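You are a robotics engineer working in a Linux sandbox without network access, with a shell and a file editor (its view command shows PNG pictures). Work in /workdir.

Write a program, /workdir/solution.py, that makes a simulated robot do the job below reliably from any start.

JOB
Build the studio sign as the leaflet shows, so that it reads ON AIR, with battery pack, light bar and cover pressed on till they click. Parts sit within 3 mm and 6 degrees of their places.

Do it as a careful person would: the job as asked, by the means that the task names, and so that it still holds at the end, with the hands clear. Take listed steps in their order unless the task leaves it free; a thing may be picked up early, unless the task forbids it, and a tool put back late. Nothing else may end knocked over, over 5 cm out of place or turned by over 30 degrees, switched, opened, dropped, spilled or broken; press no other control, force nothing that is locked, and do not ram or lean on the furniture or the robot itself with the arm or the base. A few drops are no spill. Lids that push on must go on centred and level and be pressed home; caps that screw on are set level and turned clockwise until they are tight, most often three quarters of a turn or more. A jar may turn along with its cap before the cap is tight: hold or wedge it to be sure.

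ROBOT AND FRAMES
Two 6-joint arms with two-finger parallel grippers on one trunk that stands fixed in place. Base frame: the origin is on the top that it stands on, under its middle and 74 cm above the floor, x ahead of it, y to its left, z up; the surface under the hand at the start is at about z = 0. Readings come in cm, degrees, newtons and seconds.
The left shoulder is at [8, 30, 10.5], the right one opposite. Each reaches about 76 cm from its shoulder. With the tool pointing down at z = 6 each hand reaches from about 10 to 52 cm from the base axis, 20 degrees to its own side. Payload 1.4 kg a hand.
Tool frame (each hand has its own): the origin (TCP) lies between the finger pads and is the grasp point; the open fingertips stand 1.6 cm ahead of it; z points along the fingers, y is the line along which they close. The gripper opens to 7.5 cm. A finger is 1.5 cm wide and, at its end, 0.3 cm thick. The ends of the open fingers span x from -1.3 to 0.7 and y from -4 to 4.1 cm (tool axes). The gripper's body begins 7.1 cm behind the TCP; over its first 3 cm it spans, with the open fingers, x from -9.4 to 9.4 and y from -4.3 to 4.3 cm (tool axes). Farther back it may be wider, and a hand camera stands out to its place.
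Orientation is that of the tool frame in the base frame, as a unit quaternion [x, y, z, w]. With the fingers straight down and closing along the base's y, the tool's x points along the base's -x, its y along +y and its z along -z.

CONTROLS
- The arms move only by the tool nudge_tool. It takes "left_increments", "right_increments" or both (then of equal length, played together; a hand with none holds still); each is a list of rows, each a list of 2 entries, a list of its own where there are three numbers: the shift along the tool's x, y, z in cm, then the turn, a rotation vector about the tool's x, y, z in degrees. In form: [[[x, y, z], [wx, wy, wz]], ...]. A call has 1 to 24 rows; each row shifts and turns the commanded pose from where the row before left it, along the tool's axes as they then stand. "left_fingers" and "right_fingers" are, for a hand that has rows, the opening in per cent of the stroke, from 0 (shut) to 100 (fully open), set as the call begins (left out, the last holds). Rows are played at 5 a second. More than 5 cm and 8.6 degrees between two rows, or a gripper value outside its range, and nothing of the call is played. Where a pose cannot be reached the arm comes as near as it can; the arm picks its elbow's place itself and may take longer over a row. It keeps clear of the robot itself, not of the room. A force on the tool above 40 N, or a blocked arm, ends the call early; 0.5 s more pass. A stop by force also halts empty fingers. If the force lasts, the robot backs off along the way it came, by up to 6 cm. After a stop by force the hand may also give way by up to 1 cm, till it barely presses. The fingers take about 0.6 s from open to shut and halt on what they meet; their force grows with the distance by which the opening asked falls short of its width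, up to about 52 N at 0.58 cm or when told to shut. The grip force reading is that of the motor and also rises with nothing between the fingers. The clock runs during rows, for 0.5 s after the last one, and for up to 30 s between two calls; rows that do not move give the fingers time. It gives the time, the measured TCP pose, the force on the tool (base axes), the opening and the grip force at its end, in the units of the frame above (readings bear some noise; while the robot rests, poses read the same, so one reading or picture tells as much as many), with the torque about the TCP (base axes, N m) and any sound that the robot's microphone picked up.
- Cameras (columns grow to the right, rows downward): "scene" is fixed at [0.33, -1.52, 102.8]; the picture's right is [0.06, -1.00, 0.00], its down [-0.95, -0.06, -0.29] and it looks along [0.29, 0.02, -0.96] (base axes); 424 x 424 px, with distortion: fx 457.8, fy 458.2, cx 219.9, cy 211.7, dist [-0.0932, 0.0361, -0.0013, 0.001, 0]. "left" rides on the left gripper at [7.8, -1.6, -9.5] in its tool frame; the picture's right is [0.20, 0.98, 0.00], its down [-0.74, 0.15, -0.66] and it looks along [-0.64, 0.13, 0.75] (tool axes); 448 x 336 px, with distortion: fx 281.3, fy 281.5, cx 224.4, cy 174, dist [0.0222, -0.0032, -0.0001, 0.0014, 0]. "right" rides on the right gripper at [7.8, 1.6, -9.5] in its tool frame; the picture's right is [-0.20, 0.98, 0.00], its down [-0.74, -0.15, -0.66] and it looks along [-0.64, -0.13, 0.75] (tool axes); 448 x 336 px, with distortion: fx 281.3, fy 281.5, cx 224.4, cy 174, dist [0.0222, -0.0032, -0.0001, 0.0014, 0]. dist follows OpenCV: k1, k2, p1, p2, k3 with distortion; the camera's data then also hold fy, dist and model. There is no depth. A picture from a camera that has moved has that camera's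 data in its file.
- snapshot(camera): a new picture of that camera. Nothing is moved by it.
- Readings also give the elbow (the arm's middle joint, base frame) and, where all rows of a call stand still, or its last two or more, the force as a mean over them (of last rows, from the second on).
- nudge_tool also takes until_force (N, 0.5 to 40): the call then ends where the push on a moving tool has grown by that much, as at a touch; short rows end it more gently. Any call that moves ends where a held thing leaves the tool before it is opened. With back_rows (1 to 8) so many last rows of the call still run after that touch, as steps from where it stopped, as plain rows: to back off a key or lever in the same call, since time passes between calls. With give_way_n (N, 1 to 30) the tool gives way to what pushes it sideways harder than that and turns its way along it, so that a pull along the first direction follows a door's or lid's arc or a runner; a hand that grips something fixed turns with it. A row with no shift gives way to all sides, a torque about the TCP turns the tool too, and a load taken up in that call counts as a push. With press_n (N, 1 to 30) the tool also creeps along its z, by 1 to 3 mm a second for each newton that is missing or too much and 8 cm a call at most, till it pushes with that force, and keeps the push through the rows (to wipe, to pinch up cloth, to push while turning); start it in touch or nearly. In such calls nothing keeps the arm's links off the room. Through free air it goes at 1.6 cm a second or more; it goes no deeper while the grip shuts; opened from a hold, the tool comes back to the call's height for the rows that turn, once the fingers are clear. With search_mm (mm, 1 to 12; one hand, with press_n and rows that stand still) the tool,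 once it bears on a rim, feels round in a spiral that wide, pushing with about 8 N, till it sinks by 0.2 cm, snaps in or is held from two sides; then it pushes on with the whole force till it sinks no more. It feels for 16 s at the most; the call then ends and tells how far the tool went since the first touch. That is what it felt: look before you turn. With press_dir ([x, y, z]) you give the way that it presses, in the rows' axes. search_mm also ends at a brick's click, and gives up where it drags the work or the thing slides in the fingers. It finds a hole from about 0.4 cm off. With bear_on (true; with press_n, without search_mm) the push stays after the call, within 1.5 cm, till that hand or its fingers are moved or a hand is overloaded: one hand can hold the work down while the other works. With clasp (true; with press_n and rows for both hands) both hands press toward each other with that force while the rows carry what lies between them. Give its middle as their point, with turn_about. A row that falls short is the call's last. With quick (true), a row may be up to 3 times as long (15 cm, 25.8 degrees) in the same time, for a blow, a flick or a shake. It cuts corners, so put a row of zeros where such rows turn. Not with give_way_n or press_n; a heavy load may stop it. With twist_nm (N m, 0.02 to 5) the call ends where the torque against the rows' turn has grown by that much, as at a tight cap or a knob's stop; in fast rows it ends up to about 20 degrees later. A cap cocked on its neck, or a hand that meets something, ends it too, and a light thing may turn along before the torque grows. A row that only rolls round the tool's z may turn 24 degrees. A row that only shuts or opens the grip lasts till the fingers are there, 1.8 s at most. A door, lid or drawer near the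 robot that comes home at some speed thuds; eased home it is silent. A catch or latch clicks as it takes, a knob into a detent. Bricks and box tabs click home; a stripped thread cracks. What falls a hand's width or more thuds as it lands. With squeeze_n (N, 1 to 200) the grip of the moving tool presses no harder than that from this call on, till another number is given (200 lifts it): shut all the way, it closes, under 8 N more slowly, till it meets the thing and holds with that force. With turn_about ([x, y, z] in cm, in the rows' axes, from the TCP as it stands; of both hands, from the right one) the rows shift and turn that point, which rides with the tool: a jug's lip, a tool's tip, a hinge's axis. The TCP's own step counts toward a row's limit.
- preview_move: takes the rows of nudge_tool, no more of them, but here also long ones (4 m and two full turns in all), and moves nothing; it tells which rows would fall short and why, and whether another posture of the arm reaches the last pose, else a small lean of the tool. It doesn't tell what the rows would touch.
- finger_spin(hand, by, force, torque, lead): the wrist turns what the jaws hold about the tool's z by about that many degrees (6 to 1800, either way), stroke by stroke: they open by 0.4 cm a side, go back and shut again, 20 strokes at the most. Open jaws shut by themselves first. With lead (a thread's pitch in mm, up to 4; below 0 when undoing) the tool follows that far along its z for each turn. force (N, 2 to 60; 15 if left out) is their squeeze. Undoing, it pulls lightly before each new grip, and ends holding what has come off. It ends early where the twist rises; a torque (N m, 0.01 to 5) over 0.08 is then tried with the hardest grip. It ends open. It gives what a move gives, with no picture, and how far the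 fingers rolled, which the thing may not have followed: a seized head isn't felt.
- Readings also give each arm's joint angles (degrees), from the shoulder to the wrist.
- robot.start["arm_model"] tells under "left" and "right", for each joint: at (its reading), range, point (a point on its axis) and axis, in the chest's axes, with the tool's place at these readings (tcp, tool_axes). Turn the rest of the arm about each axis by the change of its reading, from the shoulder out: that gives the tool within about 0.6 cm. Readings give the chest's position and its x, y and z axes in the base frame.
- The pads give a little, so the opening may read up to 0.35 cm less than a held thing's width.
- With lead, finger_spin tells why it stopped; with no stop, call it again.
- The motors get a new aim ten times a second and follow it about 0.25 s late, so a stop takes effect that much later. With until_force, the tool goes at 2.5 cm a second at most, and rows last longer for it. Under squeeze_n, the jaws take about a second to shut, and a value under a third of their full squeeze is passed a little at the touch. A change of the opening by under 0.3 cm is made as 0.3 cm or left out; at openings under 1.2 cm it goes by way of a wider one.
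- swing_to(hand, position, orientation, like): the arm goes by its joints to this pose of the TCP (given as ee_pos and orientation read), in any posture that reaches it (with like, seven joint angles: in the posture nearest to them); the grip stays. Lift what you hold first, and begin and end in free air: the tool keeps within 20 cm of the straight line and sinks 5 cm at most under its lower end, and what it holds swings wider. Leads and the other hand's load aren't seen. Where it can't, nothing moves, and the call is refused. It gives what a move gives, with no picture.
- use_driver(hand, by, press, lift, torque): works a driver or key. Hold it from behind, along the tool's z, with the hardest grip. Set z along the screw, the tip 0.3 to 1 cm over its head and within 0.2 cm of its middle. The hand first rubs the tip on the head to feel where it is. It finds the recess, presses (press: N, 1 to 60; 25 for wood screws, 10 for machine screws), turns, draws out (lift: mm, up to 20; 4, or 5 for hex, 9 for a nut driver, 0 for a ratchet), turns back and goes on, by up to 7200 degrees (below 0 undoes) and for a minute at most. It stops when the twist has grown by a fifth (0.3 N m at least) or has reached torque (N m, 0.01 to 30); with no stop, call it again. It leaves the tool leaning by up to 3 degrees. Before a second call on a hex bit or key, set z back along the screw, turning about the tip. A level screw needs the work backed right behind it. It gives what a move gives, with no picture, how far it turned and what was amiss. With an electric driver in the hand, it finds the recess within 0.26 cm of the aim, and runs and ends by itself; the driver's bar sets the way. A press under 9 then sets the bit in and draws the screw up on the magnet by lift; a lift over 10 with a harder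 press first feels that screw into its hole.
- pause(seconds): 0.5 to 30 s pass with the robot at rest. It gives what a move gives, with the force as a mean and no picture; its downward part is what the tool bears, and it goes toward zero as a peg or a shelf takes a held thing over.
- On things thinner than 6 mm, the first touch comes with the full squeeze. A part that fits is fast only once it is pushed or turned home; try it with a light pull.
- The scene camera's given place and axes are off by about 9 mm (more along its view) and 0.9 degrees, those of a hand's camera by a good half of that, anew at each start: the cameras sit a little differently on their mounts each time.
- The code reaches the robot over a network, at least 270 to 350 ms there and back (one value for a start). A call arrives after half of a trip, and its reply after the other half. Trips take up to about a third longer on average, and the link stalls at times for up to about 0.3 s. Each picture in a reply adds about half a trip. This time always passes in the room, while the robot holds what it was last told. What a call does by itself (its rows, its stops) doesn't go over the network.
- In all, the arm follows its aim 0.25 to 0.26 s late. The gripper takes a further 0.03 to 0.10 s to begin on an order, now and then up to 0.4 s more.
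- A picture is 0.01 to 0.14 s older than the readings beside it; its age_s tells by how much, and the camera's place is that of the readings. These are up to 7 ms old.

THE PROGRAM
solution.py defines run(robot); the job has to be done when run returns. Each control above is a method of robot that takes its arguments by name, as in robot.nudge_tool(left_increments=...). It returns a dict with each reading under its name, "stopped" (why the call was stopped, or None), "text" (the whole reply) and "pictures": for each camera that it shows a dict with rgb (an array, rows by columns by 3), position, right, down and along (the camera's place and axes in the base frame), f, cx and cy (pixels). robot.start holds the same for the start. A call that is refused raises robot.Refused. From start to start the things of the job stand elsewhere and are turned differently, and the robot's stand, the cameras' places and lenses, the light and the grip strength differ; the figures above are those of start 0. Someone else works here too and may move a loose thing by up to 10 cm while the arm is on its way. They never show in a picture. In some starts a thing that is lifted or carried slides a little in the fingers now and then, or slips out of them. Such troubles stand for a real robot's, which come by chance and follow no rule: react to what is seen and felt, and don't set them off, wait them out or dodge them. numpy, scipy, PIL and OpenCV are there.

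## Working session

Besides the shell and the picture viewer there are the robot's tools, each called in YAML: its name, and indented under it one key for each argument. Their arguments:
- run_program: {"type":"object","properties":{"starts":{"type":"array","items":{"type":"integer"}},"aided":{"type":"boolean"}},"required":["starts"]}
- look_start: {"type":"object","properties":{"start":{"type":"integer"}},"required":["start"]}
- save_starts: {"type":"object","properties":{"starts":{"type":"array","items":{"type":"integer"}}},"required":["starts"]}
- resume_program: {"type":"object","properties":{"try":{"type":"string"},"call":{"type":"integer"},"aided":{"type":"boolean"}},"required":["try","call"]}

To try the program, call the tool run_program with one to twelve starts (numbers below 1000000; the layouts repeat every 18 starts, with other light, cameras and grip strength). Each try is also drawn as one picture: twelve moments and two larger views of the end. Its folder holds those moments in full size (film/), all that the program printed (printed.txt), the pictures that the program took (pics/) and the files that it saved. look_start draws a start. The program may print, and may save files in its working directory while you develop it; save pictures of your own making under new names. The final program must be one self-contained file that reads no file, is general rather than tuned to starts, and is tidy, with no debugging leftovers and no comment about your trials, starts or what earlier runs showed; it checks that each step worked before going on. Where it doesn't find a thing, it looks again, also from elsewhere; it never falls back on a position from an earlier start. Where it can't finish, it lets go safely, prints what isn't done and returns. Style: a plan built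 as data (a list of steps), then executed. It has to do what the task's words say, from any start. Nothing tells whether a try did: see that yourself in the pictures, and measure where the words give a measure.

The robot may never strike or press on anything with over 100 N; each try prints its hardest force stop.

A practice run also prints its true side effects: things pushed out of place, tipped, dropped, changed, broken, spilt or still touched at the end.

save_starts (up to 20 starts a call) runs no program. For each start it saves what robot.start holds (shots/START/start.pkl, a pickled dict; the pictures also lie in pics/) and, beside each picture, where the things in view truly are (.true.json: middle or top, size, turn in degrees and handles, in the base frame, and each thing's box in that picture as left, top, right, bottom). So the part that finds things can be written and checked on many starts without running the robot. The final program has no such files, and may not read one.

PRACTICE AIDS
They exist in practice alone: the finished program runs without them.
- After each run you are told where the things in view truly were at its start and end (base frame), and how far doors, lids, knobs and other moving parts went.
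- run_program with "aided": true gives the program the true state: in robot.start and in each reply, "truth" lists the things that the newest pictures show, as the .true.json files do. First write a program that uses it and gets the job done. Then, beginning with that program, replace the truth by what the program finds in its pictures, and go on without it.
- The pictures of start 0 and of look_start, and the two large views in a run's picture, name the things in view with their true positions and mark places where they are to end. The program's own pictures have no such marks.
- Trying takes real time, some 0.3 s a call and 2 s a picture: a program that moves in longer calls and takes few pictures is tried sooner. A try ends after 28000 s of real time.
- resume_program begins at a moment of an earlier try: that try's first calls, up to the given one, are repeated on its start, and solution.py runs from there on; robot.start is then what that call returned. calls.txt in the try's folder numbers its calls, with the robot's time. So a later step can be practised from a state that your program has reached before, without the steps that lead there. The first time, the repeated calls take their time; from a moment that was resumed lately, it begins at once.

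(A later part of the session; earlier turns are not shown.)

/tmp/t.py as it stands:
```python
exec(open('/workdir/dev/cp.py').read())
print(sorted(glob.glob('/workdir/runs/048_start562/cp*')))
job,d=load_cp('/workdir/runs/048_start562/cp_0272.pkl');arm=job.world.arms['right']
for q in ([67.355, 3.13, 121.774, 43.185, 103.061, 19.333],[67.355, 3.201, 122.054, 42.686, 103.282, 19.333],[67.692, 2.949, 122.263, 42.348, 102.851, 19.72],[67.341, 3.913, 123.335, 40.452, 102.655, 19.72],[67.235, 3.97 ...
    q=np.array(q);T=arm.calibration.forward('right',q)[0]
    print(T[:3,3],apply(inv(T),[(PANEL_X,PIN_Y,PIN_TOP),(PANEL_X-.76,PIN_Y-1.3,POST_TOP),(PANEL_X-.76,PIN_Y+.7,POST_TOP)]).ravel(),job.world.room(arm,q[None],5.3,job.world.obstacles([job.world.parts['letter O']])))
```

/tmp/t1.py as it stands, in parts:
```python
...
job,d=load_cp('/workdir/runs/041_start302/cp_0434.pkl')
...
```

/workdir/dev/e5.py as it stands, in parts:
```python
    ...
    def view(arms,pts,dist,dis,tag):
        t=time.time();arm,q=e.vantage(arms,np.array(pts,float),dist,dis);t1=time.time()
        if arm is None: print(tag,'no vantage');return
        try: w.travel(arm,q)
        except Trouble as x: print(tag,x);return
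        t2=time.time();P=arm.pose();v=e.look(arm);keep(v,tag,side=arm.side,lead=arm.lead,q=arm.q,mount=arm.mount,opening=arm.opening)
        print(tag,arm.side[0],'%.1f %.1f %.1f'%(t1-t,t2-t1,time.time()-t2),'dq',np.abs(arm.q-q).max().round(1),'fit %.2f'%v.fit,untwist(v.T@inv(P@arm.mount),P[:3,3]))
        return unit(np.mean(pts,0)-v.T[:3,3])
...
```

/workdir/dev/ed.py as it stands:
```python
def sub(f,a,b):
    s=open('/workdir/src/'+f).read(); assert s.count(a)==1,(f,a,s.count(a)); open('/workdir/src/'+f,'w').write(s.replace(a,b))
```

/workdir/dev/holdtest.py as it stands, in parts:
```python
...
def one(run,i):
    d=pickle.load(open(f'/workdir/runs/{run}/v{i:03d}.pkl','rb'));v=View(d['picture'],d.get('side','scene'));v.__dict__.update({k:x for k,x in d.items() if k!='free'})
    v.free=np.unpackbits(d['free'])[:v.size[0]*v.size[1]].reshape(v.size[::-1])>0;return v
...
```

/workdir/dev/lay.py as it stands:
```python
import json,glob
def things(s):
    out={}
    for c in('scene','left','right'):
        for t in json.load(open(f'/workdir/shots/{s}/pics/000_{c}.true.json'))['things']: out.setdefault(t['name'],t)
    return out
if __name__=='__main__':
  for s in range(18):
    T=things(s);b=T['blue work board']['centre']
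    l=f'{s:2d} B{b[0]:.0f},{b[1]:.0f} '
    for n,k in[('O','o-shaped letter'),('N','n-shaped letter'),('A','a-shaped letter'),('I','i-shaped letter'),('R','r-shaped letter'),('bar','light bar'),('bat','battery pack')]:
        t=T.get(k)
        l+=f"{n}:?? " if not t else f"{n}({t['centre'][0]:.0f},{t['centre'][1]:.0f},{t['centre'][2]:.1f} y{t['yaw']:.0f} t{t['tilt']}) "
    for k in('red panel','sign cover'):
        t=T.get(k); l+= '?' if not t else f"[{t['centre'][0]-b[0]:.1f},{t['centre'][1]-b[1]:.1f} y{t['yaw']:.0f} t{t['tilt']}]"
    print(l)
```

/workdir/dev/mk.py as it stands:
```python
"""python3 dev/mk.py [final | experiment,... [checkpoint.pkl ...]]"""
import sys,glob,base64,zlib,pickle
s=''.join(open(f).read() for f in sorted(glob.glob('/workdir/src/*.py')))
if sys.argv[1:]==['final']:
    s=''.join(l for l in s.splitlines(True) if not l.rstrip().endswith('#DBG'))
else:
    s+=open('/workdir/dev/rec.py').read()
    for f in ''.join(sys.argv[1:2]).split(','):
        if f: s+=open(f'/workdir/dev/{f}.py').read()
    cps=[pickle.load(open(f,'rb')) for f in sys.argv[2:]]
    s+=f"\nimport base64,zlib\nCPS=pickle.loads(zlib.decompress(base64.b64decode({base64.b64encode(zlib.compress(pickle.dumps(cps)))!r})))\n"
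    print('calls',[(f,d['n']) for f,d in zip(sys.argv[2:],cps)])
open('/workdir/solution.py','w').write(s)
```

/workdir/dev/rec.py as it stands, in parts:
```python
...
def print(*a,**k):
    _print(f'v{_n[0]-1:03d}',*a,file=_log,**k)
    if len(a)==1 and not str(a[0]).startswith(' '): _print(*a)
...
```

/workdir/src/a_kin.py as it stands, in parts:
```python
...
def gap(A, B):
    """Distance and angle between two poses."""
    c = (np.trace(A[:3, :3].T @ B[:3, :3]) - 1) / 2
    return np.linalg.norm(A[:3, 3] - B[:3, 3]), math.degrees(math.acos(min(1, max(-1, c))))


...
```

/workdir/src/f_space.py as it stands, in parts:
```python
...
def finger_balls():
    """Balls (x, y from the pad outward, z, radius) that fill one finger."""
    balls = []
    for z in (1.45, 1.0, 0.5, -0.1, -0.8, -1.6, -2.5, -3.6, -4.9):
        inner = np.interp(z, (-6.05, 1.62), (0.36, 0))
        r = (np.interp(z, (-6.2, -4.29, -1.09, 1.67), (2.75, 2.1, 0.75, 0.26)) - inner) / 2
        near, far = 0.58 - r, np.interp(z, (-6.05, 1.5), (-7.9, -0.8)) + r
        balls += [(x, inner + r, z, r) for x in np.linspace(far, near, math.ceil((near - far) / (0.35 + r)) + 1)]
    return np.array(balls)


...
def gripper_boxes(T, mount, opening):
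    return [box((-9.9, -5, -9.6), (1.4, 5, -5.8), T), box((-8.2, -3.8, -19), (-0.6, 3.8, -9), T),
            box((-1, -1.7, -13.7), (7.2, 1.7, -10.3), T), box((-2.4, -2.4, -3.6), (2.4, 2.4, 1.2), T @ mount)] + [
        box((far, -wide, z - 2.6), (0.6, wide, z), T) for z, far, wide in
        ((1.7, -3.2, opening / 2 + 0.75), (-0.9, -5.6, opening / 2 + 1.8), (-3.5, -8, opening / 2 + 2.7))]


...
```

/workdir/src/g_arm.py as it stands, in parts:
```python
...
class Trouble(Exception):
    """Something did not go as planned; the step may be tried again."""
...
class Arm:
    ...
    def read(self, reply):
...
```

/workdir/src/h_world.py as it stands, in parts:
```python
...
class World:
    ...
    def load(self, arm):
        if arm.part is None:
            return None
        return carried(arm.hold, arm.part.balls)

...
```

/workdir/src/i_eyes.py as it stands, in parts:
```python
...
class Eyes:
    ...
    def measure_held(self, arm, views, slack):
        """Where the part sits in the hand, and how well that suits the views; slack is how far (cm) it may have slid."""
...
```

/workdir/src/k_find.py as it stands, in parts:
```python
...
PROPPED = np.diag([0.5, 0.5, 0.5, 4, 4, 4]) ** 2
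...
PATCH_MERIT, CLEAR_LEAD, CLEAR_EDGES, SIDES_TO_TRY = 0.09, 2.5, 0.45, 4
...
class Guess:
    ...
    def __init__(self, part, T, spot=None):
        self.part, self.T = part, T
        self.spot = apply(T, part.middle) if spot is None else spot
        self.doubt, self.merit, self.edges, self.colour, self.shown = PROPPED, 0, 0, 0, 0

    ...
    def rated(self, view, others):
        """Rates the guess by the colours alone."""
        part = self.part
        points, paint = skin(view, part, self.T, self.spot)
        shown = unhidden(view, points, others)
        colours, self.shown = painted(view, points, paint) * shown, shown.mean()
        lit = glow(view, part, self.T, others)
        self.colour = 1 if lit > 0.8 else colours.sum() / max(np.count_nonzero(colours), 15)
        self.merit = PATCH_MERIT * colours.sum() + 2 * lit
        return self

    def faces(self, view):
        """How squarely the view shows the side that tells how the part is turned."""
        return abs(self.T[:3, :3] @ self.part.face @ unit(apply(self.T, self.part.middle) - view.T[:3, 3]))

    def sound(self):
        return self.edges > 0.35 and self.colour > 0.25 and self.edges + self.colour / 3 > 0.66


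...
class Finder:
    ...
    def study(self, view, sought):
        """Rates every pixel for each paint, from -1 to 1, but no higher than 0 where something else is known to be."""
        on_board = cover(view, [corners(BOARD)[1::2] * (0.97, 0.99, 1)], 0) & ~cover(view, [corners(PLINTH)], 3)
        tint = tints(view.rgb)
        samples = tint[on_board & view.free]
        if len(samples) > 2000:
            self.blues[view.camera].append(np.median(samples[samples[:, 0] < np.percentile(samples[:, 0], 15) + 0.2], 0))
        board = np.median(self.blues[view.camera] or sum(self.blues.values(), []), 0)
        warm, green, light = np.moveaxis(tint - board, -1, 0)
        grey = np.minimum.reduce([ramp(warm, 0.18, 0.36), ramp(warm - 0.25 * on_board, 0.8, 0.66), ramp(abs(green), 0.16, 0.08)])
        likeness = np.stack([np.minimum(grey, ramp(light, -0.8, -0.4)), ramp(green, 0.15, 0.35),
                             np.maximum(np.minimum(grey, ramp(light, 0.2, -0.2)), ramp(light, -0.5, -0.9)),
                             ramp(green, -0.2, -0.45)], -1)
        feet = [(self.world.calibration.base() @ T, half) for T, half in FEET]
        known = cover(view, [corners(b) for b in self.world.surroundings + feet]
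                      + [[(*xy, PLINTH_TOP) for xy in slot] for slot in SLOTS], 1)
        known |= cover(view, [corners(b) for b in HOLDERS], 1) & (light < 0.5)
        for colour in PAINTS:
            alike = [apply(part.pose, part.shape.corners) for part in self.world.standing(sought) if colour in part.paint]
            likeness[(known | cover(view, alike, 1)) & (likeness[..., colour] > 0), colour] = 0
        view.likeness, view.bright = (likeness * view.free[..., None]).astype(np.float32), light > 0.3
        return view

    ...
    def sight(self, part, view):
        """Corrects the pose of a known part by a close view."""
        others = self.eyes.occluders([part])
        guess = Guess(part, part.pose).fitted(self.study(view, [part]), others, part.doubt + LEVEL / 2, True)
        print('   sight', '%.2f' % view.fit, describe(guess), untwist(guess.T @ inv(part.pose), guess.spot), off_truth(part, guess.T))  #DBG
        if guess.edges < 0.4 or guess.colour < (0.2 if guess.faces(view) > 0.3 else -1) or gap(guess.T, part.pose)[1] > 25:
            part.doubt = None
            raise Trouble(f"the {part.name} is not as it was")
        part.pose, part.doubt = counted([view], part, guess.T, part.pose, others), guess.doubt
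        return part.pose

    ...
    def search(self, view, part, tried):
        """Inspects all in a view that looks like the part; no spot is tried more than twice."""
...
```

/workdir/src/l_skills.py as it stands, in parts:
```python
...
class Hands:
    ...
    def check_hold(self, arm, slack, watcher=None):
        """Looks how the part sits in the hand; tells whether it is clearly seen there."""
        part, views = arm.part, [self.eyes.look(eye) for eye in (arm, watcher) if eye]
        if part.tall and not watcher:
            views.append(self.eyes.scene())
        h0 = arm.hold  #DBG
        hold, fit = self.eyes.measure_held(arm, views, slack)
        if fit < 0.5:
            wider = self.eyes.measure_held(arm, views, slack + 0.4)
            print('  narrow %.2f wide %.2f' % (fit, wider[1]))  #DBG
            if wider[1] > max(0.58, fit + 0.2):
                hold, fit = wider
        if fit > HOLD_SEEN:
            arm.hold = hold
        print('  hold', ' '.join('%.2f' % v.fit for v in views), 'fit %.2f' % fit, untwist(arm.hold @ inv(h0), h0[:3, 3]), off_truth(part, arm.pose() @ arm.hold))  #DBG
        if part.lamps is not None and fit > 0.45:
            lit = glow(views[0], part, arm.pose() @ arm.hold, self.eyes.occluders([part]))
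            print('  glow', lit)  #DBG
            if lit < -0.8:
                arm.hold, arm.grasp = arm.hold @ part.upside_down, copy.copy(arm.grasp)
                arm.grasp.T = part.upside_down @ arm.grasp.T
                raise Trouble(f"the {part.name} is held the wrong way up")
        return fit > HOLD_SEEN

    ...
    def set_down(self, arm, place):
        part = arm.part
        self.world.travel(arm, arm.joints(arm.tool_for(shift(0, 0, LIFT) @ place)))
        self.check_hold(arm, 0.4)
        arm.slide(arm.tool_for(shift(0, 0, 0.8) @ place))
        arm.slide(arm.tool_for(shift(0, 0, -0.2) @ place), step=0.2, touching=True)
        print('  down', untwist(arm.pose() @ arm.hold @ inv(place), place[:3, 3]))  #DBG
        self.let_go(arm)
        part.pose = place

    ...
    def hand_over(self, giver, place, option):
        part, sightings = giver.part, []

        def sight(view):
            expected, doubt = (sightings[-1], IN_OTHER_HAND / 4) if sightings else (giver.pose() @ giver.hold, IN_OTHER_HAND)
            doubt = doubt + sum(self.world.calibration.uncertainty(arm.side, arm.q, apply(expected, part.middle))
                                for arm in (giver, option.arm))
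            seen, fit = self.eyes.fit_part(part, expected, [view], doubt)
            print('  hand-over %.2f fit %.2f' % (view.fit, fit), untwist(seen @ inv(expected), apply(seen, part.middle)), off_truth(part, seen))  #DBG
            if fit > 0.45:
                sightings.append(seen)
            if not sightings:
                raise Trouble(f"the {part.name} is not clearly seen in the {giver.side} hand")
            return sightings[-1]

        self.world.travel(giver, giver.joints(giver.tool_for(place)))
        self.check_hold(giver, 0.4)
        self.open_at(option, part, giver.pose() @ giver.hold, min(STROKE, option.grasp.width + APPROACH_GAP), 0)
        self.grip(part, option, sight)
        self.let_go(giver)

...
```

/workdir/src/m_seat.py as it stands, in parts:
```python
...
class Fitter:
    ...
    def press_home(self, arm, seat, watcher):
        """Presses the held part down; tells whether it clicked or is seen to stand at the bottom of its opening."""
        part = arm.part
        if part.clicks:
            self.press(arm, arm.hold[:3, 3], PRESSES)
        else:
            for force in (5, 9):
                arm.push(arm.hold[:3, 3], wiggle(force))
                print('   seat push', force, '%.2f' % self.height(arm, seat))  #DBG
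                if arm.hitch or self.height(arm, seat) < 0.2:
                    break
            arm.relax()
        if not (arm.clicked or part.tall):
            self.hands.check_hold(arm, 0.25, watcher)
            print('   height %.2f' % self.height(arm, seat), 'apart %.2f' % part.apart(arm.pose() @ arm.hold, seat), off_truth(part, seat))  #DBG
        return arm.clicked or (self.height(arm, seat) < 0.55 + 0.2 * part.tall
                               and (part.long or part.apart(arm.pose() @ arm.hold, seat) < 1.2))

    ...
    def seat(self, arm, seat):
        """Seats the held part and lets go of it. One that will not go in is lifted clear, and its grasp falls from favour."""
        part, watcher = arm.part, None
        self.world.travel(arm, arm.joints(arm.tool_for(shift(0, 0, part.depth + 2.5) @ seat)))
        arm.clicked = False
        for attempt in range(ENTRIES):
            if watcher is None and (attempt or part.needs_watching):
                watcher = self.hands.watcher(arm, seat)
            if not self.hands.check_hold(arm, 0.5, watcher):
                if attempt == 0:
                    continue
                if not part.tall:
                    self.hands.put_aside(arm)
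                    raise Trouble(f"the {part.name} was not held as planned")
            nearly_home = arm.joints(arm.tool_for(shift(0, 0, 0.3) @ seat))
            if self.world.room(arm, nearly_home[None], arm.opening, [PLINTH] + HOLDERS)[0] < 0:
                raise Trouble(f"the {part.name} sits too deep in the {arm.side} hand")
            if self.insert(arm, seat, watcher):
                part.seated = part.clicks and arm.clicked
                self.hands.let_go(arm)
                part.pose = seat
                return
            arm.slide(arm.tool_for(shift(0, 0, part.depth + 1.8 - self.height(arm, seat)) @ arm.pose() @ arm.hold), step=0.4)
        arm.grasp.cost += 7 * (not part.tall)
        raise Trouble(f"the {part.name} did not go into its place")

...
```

```bash
cd /workdir && export OMP_NUM_THREADS=1 OPENBLAS_NUM_THREADS=1 && grep -h "hand-over\|hold [0-9.]* [0-9.]* fit" runs/048_start312/log.txt | cut -c1-40 | tr '\n' ';'; python3 - <<'E'
import pickle,glob,cv2,numpy as np,re
ims=[]
for run in ('048_start312','048_start562','048_start595','048_start583'):
    L=[l for l in open(f'runs/{run}/log.txt') if re.search('hand-over|hold [0-9.]* [0-9.]* fit',l)]
    for l in L[::max(1,len(L)//3)][:3]:
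        i=int(l[1:4]);d=pickle.load(open(f'runs/{run}/v{i:03d}.pkl','rb'))
        im=(255*(d['picture']['rgb']/255.)**0.55).astype(np.uint8)
        if im.shape[0]!=336: continue
        im=cv2.resize(im,None,fx=1.3,fy=1.3,interpolation=cv2.INTER_CUBIC);cv2.putText(im,f'{run[-3:]} {i}',(4,18),0,.6,(0,255,255),2);ims.append(im)
while len(ims)%3: ims.append(ims[0]*0)
cv2.imwrite('v/m.png',np.vstack([np.hstack(ims[k:k+3]) for k in range(0,len(ims),3)])[...,::-1])
E
```

```text
v029   hand-over 0.69 fit 0.73 [-0.16 -0;v030   hand-over 0.70 fit 0.73 [-0.03 -0;v060   hold 0.83 0.73 fit 0.61 [-0.22  0;v062   hold 0.81 0.73 fit 0.63 [-0.02 -0;v064   hold 0.75 0.71 fit 0.58 [ 0.2   0;v086   hold 0.70 0.56 fit 0.74 [-0.11  0;v088   hold 0.71 0.55 fit 0.74 [ 0.08  0;v093   hold 0.98 0.74 fit 0.85 [ 0.11 -0;v095   hold 0.92 0.74 fit 0.83 [-0.01  0;
```

View /workdir/v/m.png

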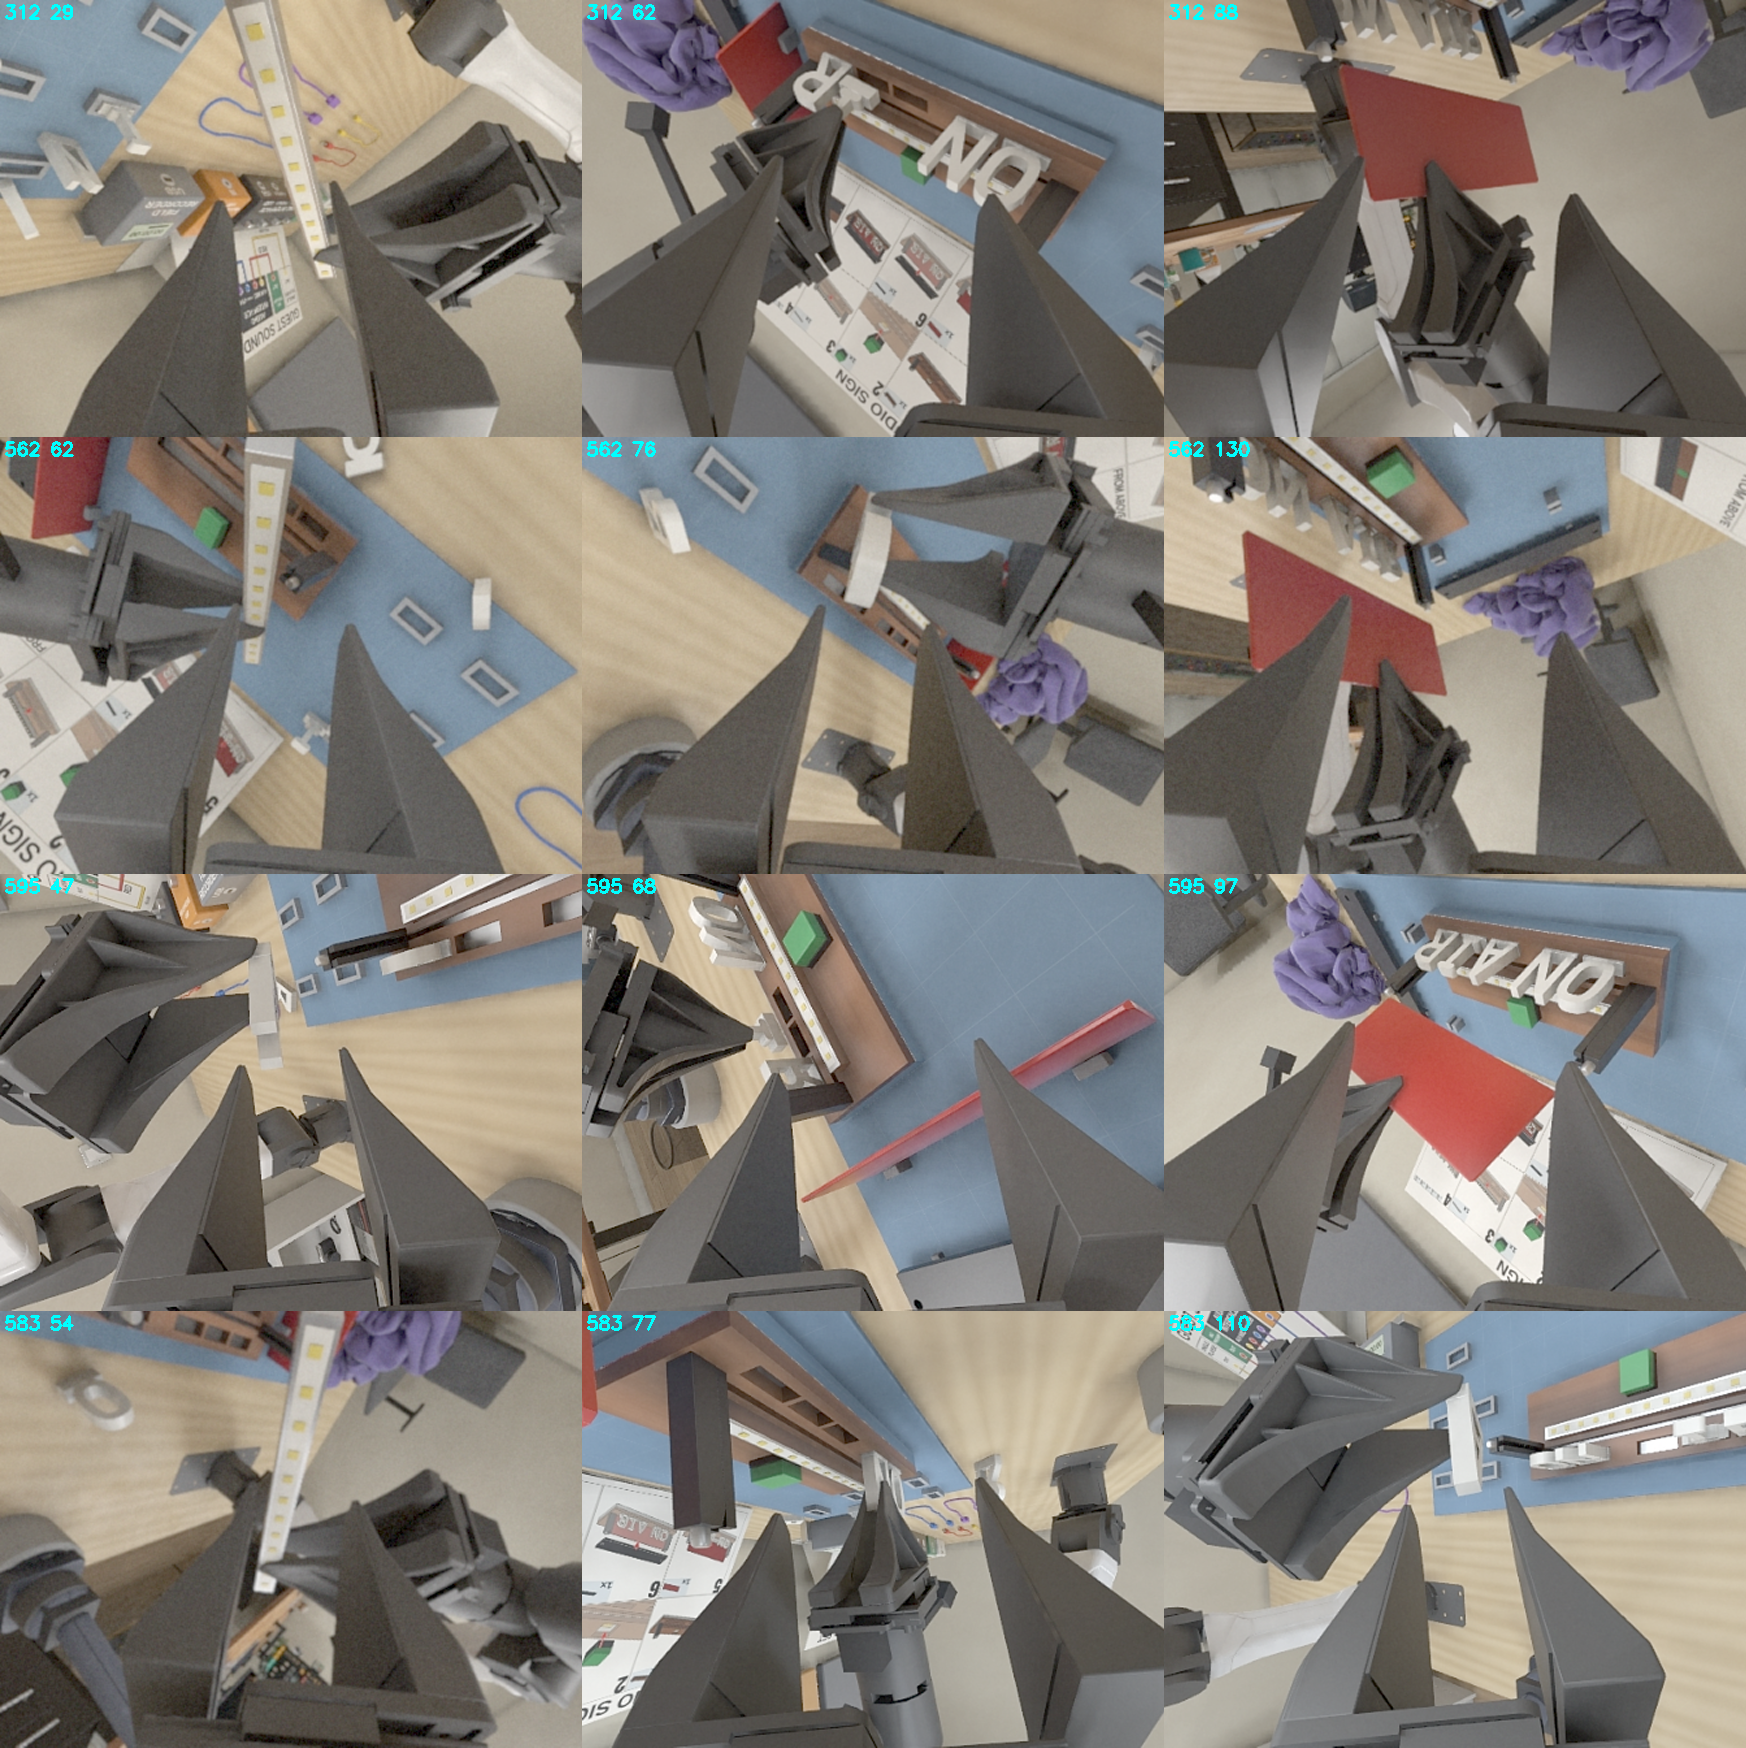

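```bash
cd /workdir && cat src/j_plan.py && python3 - <<'E'
exec(open('/workdir/dev/ed.py').read())
sub('f_space.py',"near, far = 0.58 - r, np.interp(z, (-6.05, 1.5), (-7.9, -0.8)) + r","near, far = 0.58 - r, np.interp(z, (-4.9, -3.6, -2.5, 1.5), (-9.5, -6.1, -4.6, -0.8)) + r")
sub('f_space.py',"(-3.5, -8, opening / 2 + 2.7)","(-3.5, -9.4, opening / 2 + 2.7)")
sub('k_find.py',"self.doubt, self.merit, self.edges, self.colour, self.shown = PROPPED, 0, 0, 0, 0","self.doubt, self.merit, self.edges, self.colour, self.hits, self.shown = PROPPED, 0, 0, 0, 0, 0")
sub('k_find.py',"        self.merit = PATCH_MERIT * colours.sum() + 2 * lit\n","        self.merit, self.hits = PATCH_MERIT * colours.sum() + 2 * lit, (colours > 0.5).sum()\n")
sub('k_find.py',"""        return self.edges > 0.35 and self.colour > 0.25 and self.edges + self.colour / 3 > 0.66
""","""        \"\"\"A face in the shade takes on the table's colour, so very good edges make up for that.\"\"\"
        return (self.edges > 0.35 and self.colour > 0.25 and self.edges + self.colour / 3 > 0.66
                or self.edges > 0.66 and self.colour > -0.3 and self.hits > 40 and not self.part.long)
""")
sub('k_find.py',"""        if guess.edges < 0.4 or guess.colour < (0.2 if guess.faces(view) > 0.3 else -1) or gap(guess.T, part.pose)[1] > 25:
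""","""        discoloured = guess.colour < 0.2 and guess.faces(view) > 0.3 and not guess.sound()
        if guess.edges < 0.4 or discoloured or gap(guess.T, part.pose)[1] > 25:
""")
sub('k_find.py',"""        if len(samples) > 2000:
            self.blues[view.camera].append(np.median(samples[samples[:, 0] < np.percentile(samples[:, 0], 15) + 0.2], 0))
""","""        if len(samples) > (2000 if view.arm else 1000):
            self.blues[view.camera].append(np.median(samples[samples[:, 0] < np.percentile(samples[:, 0], 15) + 0.2], 0))
        if not any(self.blues.values()):
            raise Trouble("too little of the work board shows")
""")
sub('l_skills.py',"""        if fit < 0.5:
            wider = self.eyes.measure_held(arm, views, slack + 0.4)
            print('  narrow %.2f wide %.2f' % (fit, wider[1]))  #DBG
            if wider[1] > max(0.58, fit + 0.2):
                hold, fit = wider
""","""        for more, lead, least in ((0.25, 0.03, 0), (0.65, 0.2, 0.58)):
            wider = self.eyes.measure_held(arm, views, slack + more)
            if wider[1] > max(least, fit + lead):
                print('  narrow %.2f wide %.2f' % (fit, wider[1]), more)  #DBG
                hold, fit = wider
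""")
sub('l_skills.py','''"""Looks how the part sits in the hand; tells whether it is clearly seen there."""''','''"""Looks how the part sits in the hand; tells whether it is clearly seen there. A long slide needs good evidence."""''')
s=open('/workdir/src/l_skills.py').read();print(s.count('check_hold(arm, 0.4)'),s.count('check_hold(giver, 0.4)'))
sub('l_skills.py','check_hold(arm, 0.4)','check_hold(arm, 0.25)')
sub('l_skills.py','check_hold(giver, 0.4)','check_hold(giver, 0.25)')
sub('m_seat.py','check_hold(arm, 0.5, watcher)','check_hold(arm, 0.25, watcher)')
E
python3 /tmp/t.py | tail -5
```

```text
# ---------------------------------------------------------------- choosing hands and grasps

LIFT, RELEASE_GAP = 3.0, 1.0
APPROACH_GAP = 2.4
PICK_STYLES = ((APPROACH_GAP, 0, 0), (1.3, 0, 1.5), (1.3, 6, 5), (1.3, -6, 5), (1.2, 12, 10), (1.2, -12, 10),
               (1.6, 20, 17), (1.6, -20, 17))
ATTITUDES = [np.eye(3)] + [rot(axis, angle) for axis in (X, Y) for angle in (-90, 90)]
MEETING_TURNS = Rotation.random(1500, random_state=1).as_matrix()
MEETING_PLACES = lattice((24, 31), (-9, 0, 9), (21, 28))


def stand_off(part, grasp):
    """How far the hand goes back from a grasp until its fingertips are well clear of the part."""
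    return apply(inv(grasp.T), part.shape.corners)[:, 2].min().clip(-4.5, 0) * -1 + 3.6


class Option:
    """One way of doing a move, with its cost."""

    def __init__(self, cost, arm, grasp, **details):
        self.cost, self.arm, self.grasp, self.lean = cost, arm, grasp, np.eye(4)
        self.__dict__.update(details)


def cheapest(options):
    return min(options, key=lambda option: option.cost, default=None)


class Planner:
    """Works out which hand takes a part, how, and whether it must be set down or handed over on its way."""

    def __init__(self, world):
        self.world = world
        self.rooted = None

    def strain(self, arm, tools):
        """A cost for each run of tool poses (..., k, 4, 4); infinite where one is out of reach."""
        q = arm.joints(tools)
        spare = np.fmin(leeway(q), 1 + (q[..., 2] - JOINT_LOW[2]) / 2).min(-1)
        return np.where(spare > 2, 12 / np.maximum(spare, 2), np.inf)

    def tightness(self, arm, tools, opening, obstacles):
        """A cost for poses that lead away from a part, the first of them at the part; infinite where one collides."""
        centres, radii, _ = self.world.balls(arm, arm.joints(tools), opening)
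        radii = radii + 0.4 * (radii > 1.5)
        obstacles = obstacles + self.rooted[self.world.other(arm).side]
        room = np.minimum(clearance(centres, radii, obstacles, 2), self.world.own_clearance(arm, centres, radii))
        return math.inf if room.min() < 0.1 or room[-1] < 0.4 else 1.2 / (room[1:].min() + 0.15)

    def ways_in(self, part, grasp, place, lean=np.eye(4)):
        back = stand_off(part, grasp)
        return np.array([place @ grasp.T @ lean @ shift(0, 0, -d) for d in (0, 1, (1 + back) / 2, back)])

    def pick(self, arm, part, grasp, place, obstacles, styles):
        """The grasp as an option, with a narrower opening or a sideways lean if the room calls for it."""
        if (place @ grasp.T)[2, 2] > -0.3:
            return None
        best = None
        for extra, angle, penalty in styles:
            if best and grasp.cost + penalty > best.cost:
                break
            opening = min(STROKE, grasp.width + extra)
            lean = turn_at(rot(X, angle), FINGERTIP) @ shift(0, 0, -opening / 2 * math.sin(math.radians(abs(angle))))
            tools = self.ways_in(part, grasp, place, lean)
            cost = grasp.cost + penalty + self.strain(arm, np.vstack([tools, [shift(0, 0, LIFT) @ tools[0]]]))
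            if np.isfinite(cost):
                cost += self.tightness(arm, tools, opening, obstacles)
            if cost < (best.cost if best else math.inf):
                best = Option(cost, arm, grasp, opening=opening, lean=lean)
        return best

    def put(self, arm, part, grasp, place, rise, obstacles):
        """The cost of lowering the part onto a place from rise above it, letting go and drawing back."""
        down = np.array([arm.tool_for(shift(0, 0, h) @ place, part, inv(grasp.T)) for h in (0, 1, rise / 2, rise)])
        away = self.ways_in(part, grasp, place)
        cost = grasp.cost + self.strain(arm, np.vstack([down, away])) + gap(down[-1], away[0])[1] / 2
        if np.isfinite(cost):
            cost += max(0, arm.drag(down[-1]) - 8) / 2
        for tools, opening in ((away, grasp.width + RELEASE_GAP), (down, grasp.width)):
            if np.isfinite(cost):
                cost += self.tightness(arm, tools, opening, obstacles) / 2
        return cost

    def survey(self):
        self.rooted = {side: self.world.rooted(arm) for side, arm in self.world.arms.items()}

    def picks(self, part, place, grasps, styles=PICK_STYLES):
        self.survey()
        obstacles = self.world.obstacles([part])
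        found = [self.pick(arm, part, grasp, place, obstacles, styles) for arm in self.world.arms.values() for grasp in grasps]
        return [option for option in found if option]

    def seatings(self, part, holds=None):
        obstacles = self.world.obstacles([part])
        holds = holds or [(arm, grasp) for arm in self.world.arms.values() for grasp in part.grasps]
        found = [cheapest(Option(self.put(arm, part, grasp, seat, part.depth + 2, obstacles) + 1.5 * grasp.cost
                                 + 10 * (part.tall and grasp.T[2, 2] > -0.6), arm, grasp, seat=seat) for seat in part.seats)
                 for arm, grasp in holds if grasp.T[2, 2] < -0.3]
        return [option for option in found if np.isfinite(option.cost)]

    def spots(self, part, attitude):
        """Free places on the board or the table for the part, turned about the vertical from an attitude."""
        resting = pose(attitude) @ shift(-part.middle)
        resting[2, 3] -= apply(resting, part.shape.corners)[:, 2].min()
        reach = np.linalg.norm(apply(resting, part.shape.corners)[:, :2], axis=1).max()
        points = lattice(np.arange(-24, 12, 2.5), np.arange(-32, 33, 2.5))
        beyond = (np.abs(points) - BOARD_HALF).max(1)
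        points = np.column_stack([points, np.where(beyond < 0, BOARD_TOP, 0)])[np.abs(beyond) > min(reach, 3.5) + 0.7]
        turns = np.array([pose(rot(Z, turn)) for turn in range(0, 360, 20)])
        places = np.array([shift(point) @ turns for point in points]).reshape(-1, 4, 4)
        feeler = np.unique(np.round(apply(resting, part.balls[:, :3]) * (1, 1, 0) / 1.5) * 1.5, axis=0) + (0, 0, 2.4)
        centres = feeler @ places[:, :3, :3].transpose(0, 2, 1) + places[:, None, :3, 3]
        obstacles = [b for b in self.world.obstacles([part]) if b is not BOARD]
        return places[clearance(centres, np.full(len(feeler), 2.3), obstacles) > 0] @ resting

    def relay(self, part, firsts, lasts, attitude=np.eye(3)):
        """The best of the first holds for setting the part down so that one of the last holds can take it up."""
        places, obstacles = self.spots(part, attitude), self.world.obstacles([part])
        firsts, lasts = [sorted((o for o in options if attitude[2] @ o.grasp.T[:3, 2] < -0.3), key=lambda o: o.cost)[:14]
                         for options in (firsts, lasts)]
        if not (len(places) and firsts and lasts):
            return None
        tables = [np.array([o.cost + self.strain(o.arm, (places @ o.grasp.T @ shift(0, 0, -2))[:, None]) for o in options])
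                  for options in (firsts, lasts)]
        hope = tables[0].min(0) + tables[1].min(0) + self.world.disfavour(places[:, :3, 0]) / 2
        best = None
        for k in np.argsort(hope)[:60]:
            if not hope[k] < (best.cost - 1.5 if best else math.inf):
                break
            first = cheapest(Option(firsts[i].cost + self.put(firsts[i].arm, part, firsts[i].grasp, places[k], LIFT, obstacles),
                                    firsts[i].arm, firsts[i].grasp) for i in np.argsort(tables[0][:, k])[:3])
            onward = [(lasts[i].cost, self.pick(lasts[i].arm, part, lasts[i].grasp, places[k], obstacles, PICK_STYLES[:1]))
                      for i in np.argsort(tables[1][:, k])[:3]]
            cost = first.cost + min([c + option.cost for c, option in onward if option], default=math.inf)
            if cost < (best.cost if best else math.inf):
                best = Option(cost, first.arm, first.grasp, move="set down", place=places[k])
        return best

    def hand_gap(self, part, giver, taker):
        """The least gap between two hands on one part, while the one comes and the other leaves."""
        def hand(option, extra, back):
            return carried(option.grasp.T @ shift(0, 0, -back), gripper_balls(option.arm.mount, option.grasp.width + extra))

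        holding, taking = hand(giver, 0, 0), hand(taker, 0, 0)
        return min([ball_gap(holding, hand(taker, APPROACH_GAP, back)) for back in (0, 2.5)]
                   + [ball_gap(taking, hand(giver, RELEASE_GAP, back)) for back in (0, 2.5)])

    def meeting(self, part, giver, taker, places, hope, obstacles):
        """The first of the places where both arms are clear of each other and of the room."""
        for k in np.argsort(hope)[:25]:
            if np.isinf(hope[k]):
                break
            tools = [self.ways_in(part, o.grasp, places[k])[[0, -1]] for o in (giver, taker)]
            if np.isinf(self.strain(giver.arm, tools[0]) + self.strain(taker.arm, tools[1])):
                continue
            postures = [o.arm.joints(T) for o, T in zip((giver, taker), tools)]
            links = [link_boxes(self.world.calibration.forward(o.arm.side, q[0])[1]) for o, q in zip((giver, taker), postures)]
            if all(self.world.room(o.arm, q, o.grasp.width + 2, obstacles + other + grown(other[-1:], self.world.berth() - 1)).min() > 2.5
                   for o, q, other in zip((giver, taker), postures, links[::-1])):
                return k
        return None

    def hand_over(self, part, givers, takers):
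        """The best pair of holds, and a place in the air where the part can go from the one to the other.

        The cameras should look down there, away from the leaflet and the wall, which are as white as the letters.
        """
        places = np.tile(np.eye(4), (len(MEETING_PLACES), len(MEETING_TURNS), 1, 1))
        places[..., :3, :3] = MEETING_TURNS
        places[..., :3, 3] = MEETING_PLACES[:, None] - MEETING_TURNS @ part.middle
        places = (self.world.calibration.base() @ places).reshape(-1, 4, 4)
        obstacles, tables, best = self.world.obstacles([part]), {}, None

        def table(option):
            if option not in tables:
                tools = places @ option.grasp.T
                sight = tools[:, :3, :3] @ unit(FINGERTIP + Z - option.arm.mount[:3, 3])
                tables[option] = (self.strain(option.arm, tools[:, None]) + (1 + tools[:, 2, 2]) ** 2
                                  + 4 * np.maximum(0, sight @ unit(X + Z) + 0.35))
            return tables[option]

        pairs = sorted(((a.cost + b.cost, a, b) for a in givers for b in takers if a.arm is not b.arm), key=lambda p: p[0])
        for cost, giver, taker in pairs[:1500]:
            if best and cost + 3 > best.cost:
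                break
            between = self.hand_gap(part, giver, taker)
            if between > 0.5:
                hope = table(giver) + table(taker) + self.world.disfavour(places[:, :3, 0])
                cost += 2 / between
                if cost + hope.min() < (best.cost if best else math.inf):
                    k = self.meeting(part, giver, taker, places, hope, obstacles)
                    if k is not None and cost + hope[k] < (best.cost if best else math.inf):
                        best = Option(cost + hope[k], giver.arm, giver.grasp, move="hand over", place=places[k], taker=taker)
        return best

    def onward_holds(self, part, seatings):
        """All holds from which one more transfer should lead to a hold for seating."""
        found = []
        for arm in self.world.arms.values():
            takers = sorted((s for s in seatings if s.arm is not arm), key=lambda s: s.cost)[:6]
            for grasp in part.grasps:
                option = Option(grasp.cost + 4, arm, grasp)
                hand = carried(grasp.T, gripper_balls(arm.mount, grasp.width + RELEASE_GAP))
                if (grasp.T[2, 2] < -0.6 and (hand[:, 2] - hand[:, 3]).min() > 0.2
                        or any(self.hand_gap(part, option, taker) > 0.6 for taker in takers)):
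                    found.append(option)
        return found

    def next_move(self, part, holds):
        """Of the holds that the part may be in, the best, with what to do next: seat, set down or hand over."""
        self.survey()
        seatings = self.seatings(part)
        options = [Option(hold.cost + s.cost, s.arm, s.grasp, move="seat", seat=s.seat) for hold in holds
                   for s in ([s for s in seatings if (s.arm, s.grasp) == (hold.arm, hold.grasp)]
                             if hold.grasp in part.grasps else self.seatings(part, [(hold.arm, hold.grasp)]))]

        def consider(search, effort, lasts, *more):
            if holds and lasts and (cheapest(holds).cost + cheapest(lasts).cost + effort + 2
                                    < min([option.cost for option in options], default=math.inf)):
                option = search(part, holds, lasts, *more)
                if option:
                    option.cost += effort
                    options.append(option)

        consider(self.relay, 4, seatings * (not part.tall))
        consider(self.hand_over, 3, seatings)
        if not options:
            onward = self.onward_holds(part, seatings)
            consider(self.relay, 4, onward * (not part.tall), max(ATTITUDES, key=lambda R: R[2] @ part.pose[2, :3]))
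            consider(self.hand_over, 3, onward)
        if not options:
            raise Trouble(f"no way to take the {part.name} to its place")
        return cheapest(options)
1 1
[-17.34   8.5    3.28] [-10.69  -4.64  -5.31  -9.07  -4.95  -4.86 -10.46  -3.52  -4.67] [0.08]
[-17.27   8.51   3.14] [-10.69  -4.62  -5.41  -9.07  -4.93  -4.97 -10.46  -3.5   -4.78] [0.04]
[-17.53   8.71   3.16] [-10.76  -4.85  -5.36  -9.14  -5.17  -4.93 -10.53  -3.74  -4.71] [0.26]
[-17.41   8.69   2.3 ] [-10.92  -4.79  -6.26  -9.31  -5.11  -5.82 -10.68  -3.68  -5.61] [0.11]
[-17.4    8.69   2.26] [-10.9   -4.79  -6.32  -9.29  -5.11  -5.88 -10.67  -3.68  -5.67] [0.08]
```

```bash
cd /workdir && export OMP_NUM_THREADS=1 OPENBLAS_NUM_THREADS=1 && python3 dev/mk.py && (python3 dev/mock.py 0 1 2 3 4 5 6 7 8 > v/ma.txt 2>&1 &) ; python3 dev/mock.py 9 10 11 12 13 14 15 16 17 > v/mb.txt 2>&1; sleep 25; cat v/ma.txt v/mb.txt | cut -c1-260
```

```text
calls []
start 0 t 583 calls 197 pics 53 cpu 15 |pac rsea3 s2 |bar lhan14 lhan12 s6 |O lsea3 s2 |N lsea3 s1 |R lset9 lset8 rsea3 s2 |I lhan15 lhan8 s1 |A lhan15 lhan7 s1 |pan rsea4 s3 |cov rsea3 s2 
start 1 t 499 calls 172 pics 51 cpu 17 |pac rsea3 s2 |bar lsea8 s6 |O lsea3 s2 |N lhan17 lhan11 rhan13 s1 |R lhan10 lhan8 s2 |I lsea3 s2 |A lsea6 s2 |pan rsea4 s3 |cov rsea3 s2 
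start 2 t 547 calls 192 pics 53 cpu 20 |pac rsea3 s2 |bar lhan13 lhan11 s6 |O lset10 lset8 lsea3 s2 |N lsea2 s1 |R lset9 lset8 rsea3 s2 |I lhan9 lhan8 s1 |A lsea3 s2 |pan rsea4 s3 |cov rsea3 s2 
start 3 t 521 calls 176 pics 51 cpu 17 |pac rsea2 s1 |bar lhan14 lhan12 s6 |O lsea3 s2 |N lsea5 s1 |R lhan23 lhan9 s2 |I lhan9 lhan7 s1 |A lsea3 s2 |pan rsea4 s3 |cov rsea3 s2 
start 4 t 601 calls 208 pics 54 cpu 22 |pac rsea2 s1 |bar rhan14 rhan12 s6 |O lhan16 lhan10 s3 |N lset10 lset8 lsea3 s2 |R rset9 rset8 rsea3 s2 |I lsea6 s3 |A lset8 lset7 rsea2 s2 |pan rsea4 s3 |cov rsea4 s2 
start 5 t 473 calls 160 pics 47 cpu 19 |pac lsea3 s2 |bar rsea9 s6 |O rsea4 s3 |N lsea5 s2 |R lset9 lset8 rsea3 s2 |I lsea4 s2 |A lsea3 s2 |pan rsea4 s3 |cov rsea3 s2 
start 6 t 473 calls 166 pics 49 cpu 18 |pac rsea3 s1 |bar lhan16 lhan12 s6 |O rsea4 s3 |N rsea4 s2 |R rsea4 s2 |I rsea4 s2 |A rset10 rset8 rsea3 s2 |pan rsea11 s10 |cov rsea5 s3 
start 7 t 588 calls 199 pics 53 cpu 21 |pac rsea3 s2 |bar lhan14 lhan12 s6 |O lsea4 s2 |N lset9 lset8 lsea3 s1 |R lset9 lset8 rsea3 s2 |I lsea3 s2 |A lhan15 lhan7 s1 |pan rsea4 s3 |cov rsea3 s2 
start 8 t 543 calls 190 pics 53 cpu 21 |pac rsea3 s1 |bar rhan18 rhan16 s10 |O rsea5 s3 |N lsea4 s3 |R lset10 lset8 rsea3 s2 |I rset11 rset9 rsea3 s2 |A lset9 lset8 rsea3 s2 |pan rsea11 s10 |cov rsea5 s3 
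start 9 t 497 calls 171 pics 51 cpu 15 |pac rsea2 s1 |bar lhan14 lhan12 s6 |O lsea3 s2 |N lsea2 s1 |R lhan17 lhan7 s2 |I lsea3 s2 |A lhan15 lhan7 s1 |pan rsea4 s3 |cov rsea3 s2 
start 10 t 591 calls 200 pics 53 cpu 20 |pac rsea3 s2 |bar lhan14 lhan12 s6 |O lsea4 s2 |N lsea2 s1 |R lset10 lset8 rsea3 s2 |I lsea8 s7 |A lhan12 lhan10 rset8 rsea2 s1 |pan rsea4 s3 |cov rsea3 s2 
start 11 t 527 calls 183 pics 51 cpu 19 |pac rsea2 s1 |bar rhan17 rhan16 s10 |O rset10 rset9 rsea4 s3 |N lsea5 s3 |R rsea4 s2 |I rset10 rset9 rsea3 s2 |A rsea3 s2 |pan rsea11 s10 |cov rsea5 s3 
start 12 t 570 calls 193 pics 53 cpu 19 |pac rset9 rset7 lsea2 s1 |bar lhan15 lhan12 s6 |O lsea3 s2 |N lhan16 lhan9 s2 |R lset10 lset8 rsea3 s2 |I lsea3 s2 |A lsea4 s2 |pan rsea5 s4 |cov rsea3 s2 
start 13 t 471 calls 158 pics 47 cpu 17 |pac |bar rhan14 rhan12 s6 |O lsea3 s2 |N lsea3 s1 |R lset9 lset8 rsea3 s2 |I lsea3 s2 |A lsea4 s2 |pan rsea4 s3 |cov rsea3 s2 
start 14 t 594 calls 199 pics 55 cpu 22 |pac rsea2 s1 |bar lhan14 lhan12 s6 |O rhan11 rhan8 s2 |N lhan17 lhan9 s2 |R lset10 lset8 rsea3 s2 |I lhan13 lhan10 s4 |A lsea4 s2 |pan rsea4 s2 |cov rsea3 s2 
start 15 t 537 calls 183 pics 52 cpu 19 |pac rsea2 s1 |bar rhan14 rhan12 s6 |O lsea3 s2 |N lhan13 lhan9 s2 |R lset10 lset8 rsea3 s2 |I lsea3 s2 |A lhan9 lhan7 s1 |pan rsea4 s2 |cov rsea3 s2 
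start 16 t 470 calls 163 pics 48 cpu 19 |pac rsea2 s1 |bar lhan14 lhan12 s6 |O lset11 lset8 lsea3 s2 |N lset9 lset8 lsea3 s1 |R |I lsea3 s2 |A lsea4 s2 |pan rsea4 s3 |cov rsea3 s2 
start 17 t 513 calls 178 pics 50 cpu 21 |pac lsea3 s2 |bar lhan13 lhan11 s6 |O lsea4 s2 |N lset9 lset8 lsea3 s1 |R lset10 lset8 rsea3 s2 |I lsea4 s2 |A lsea3 s2 |pan rsea4 s2 |cov rsea3 s2 
```

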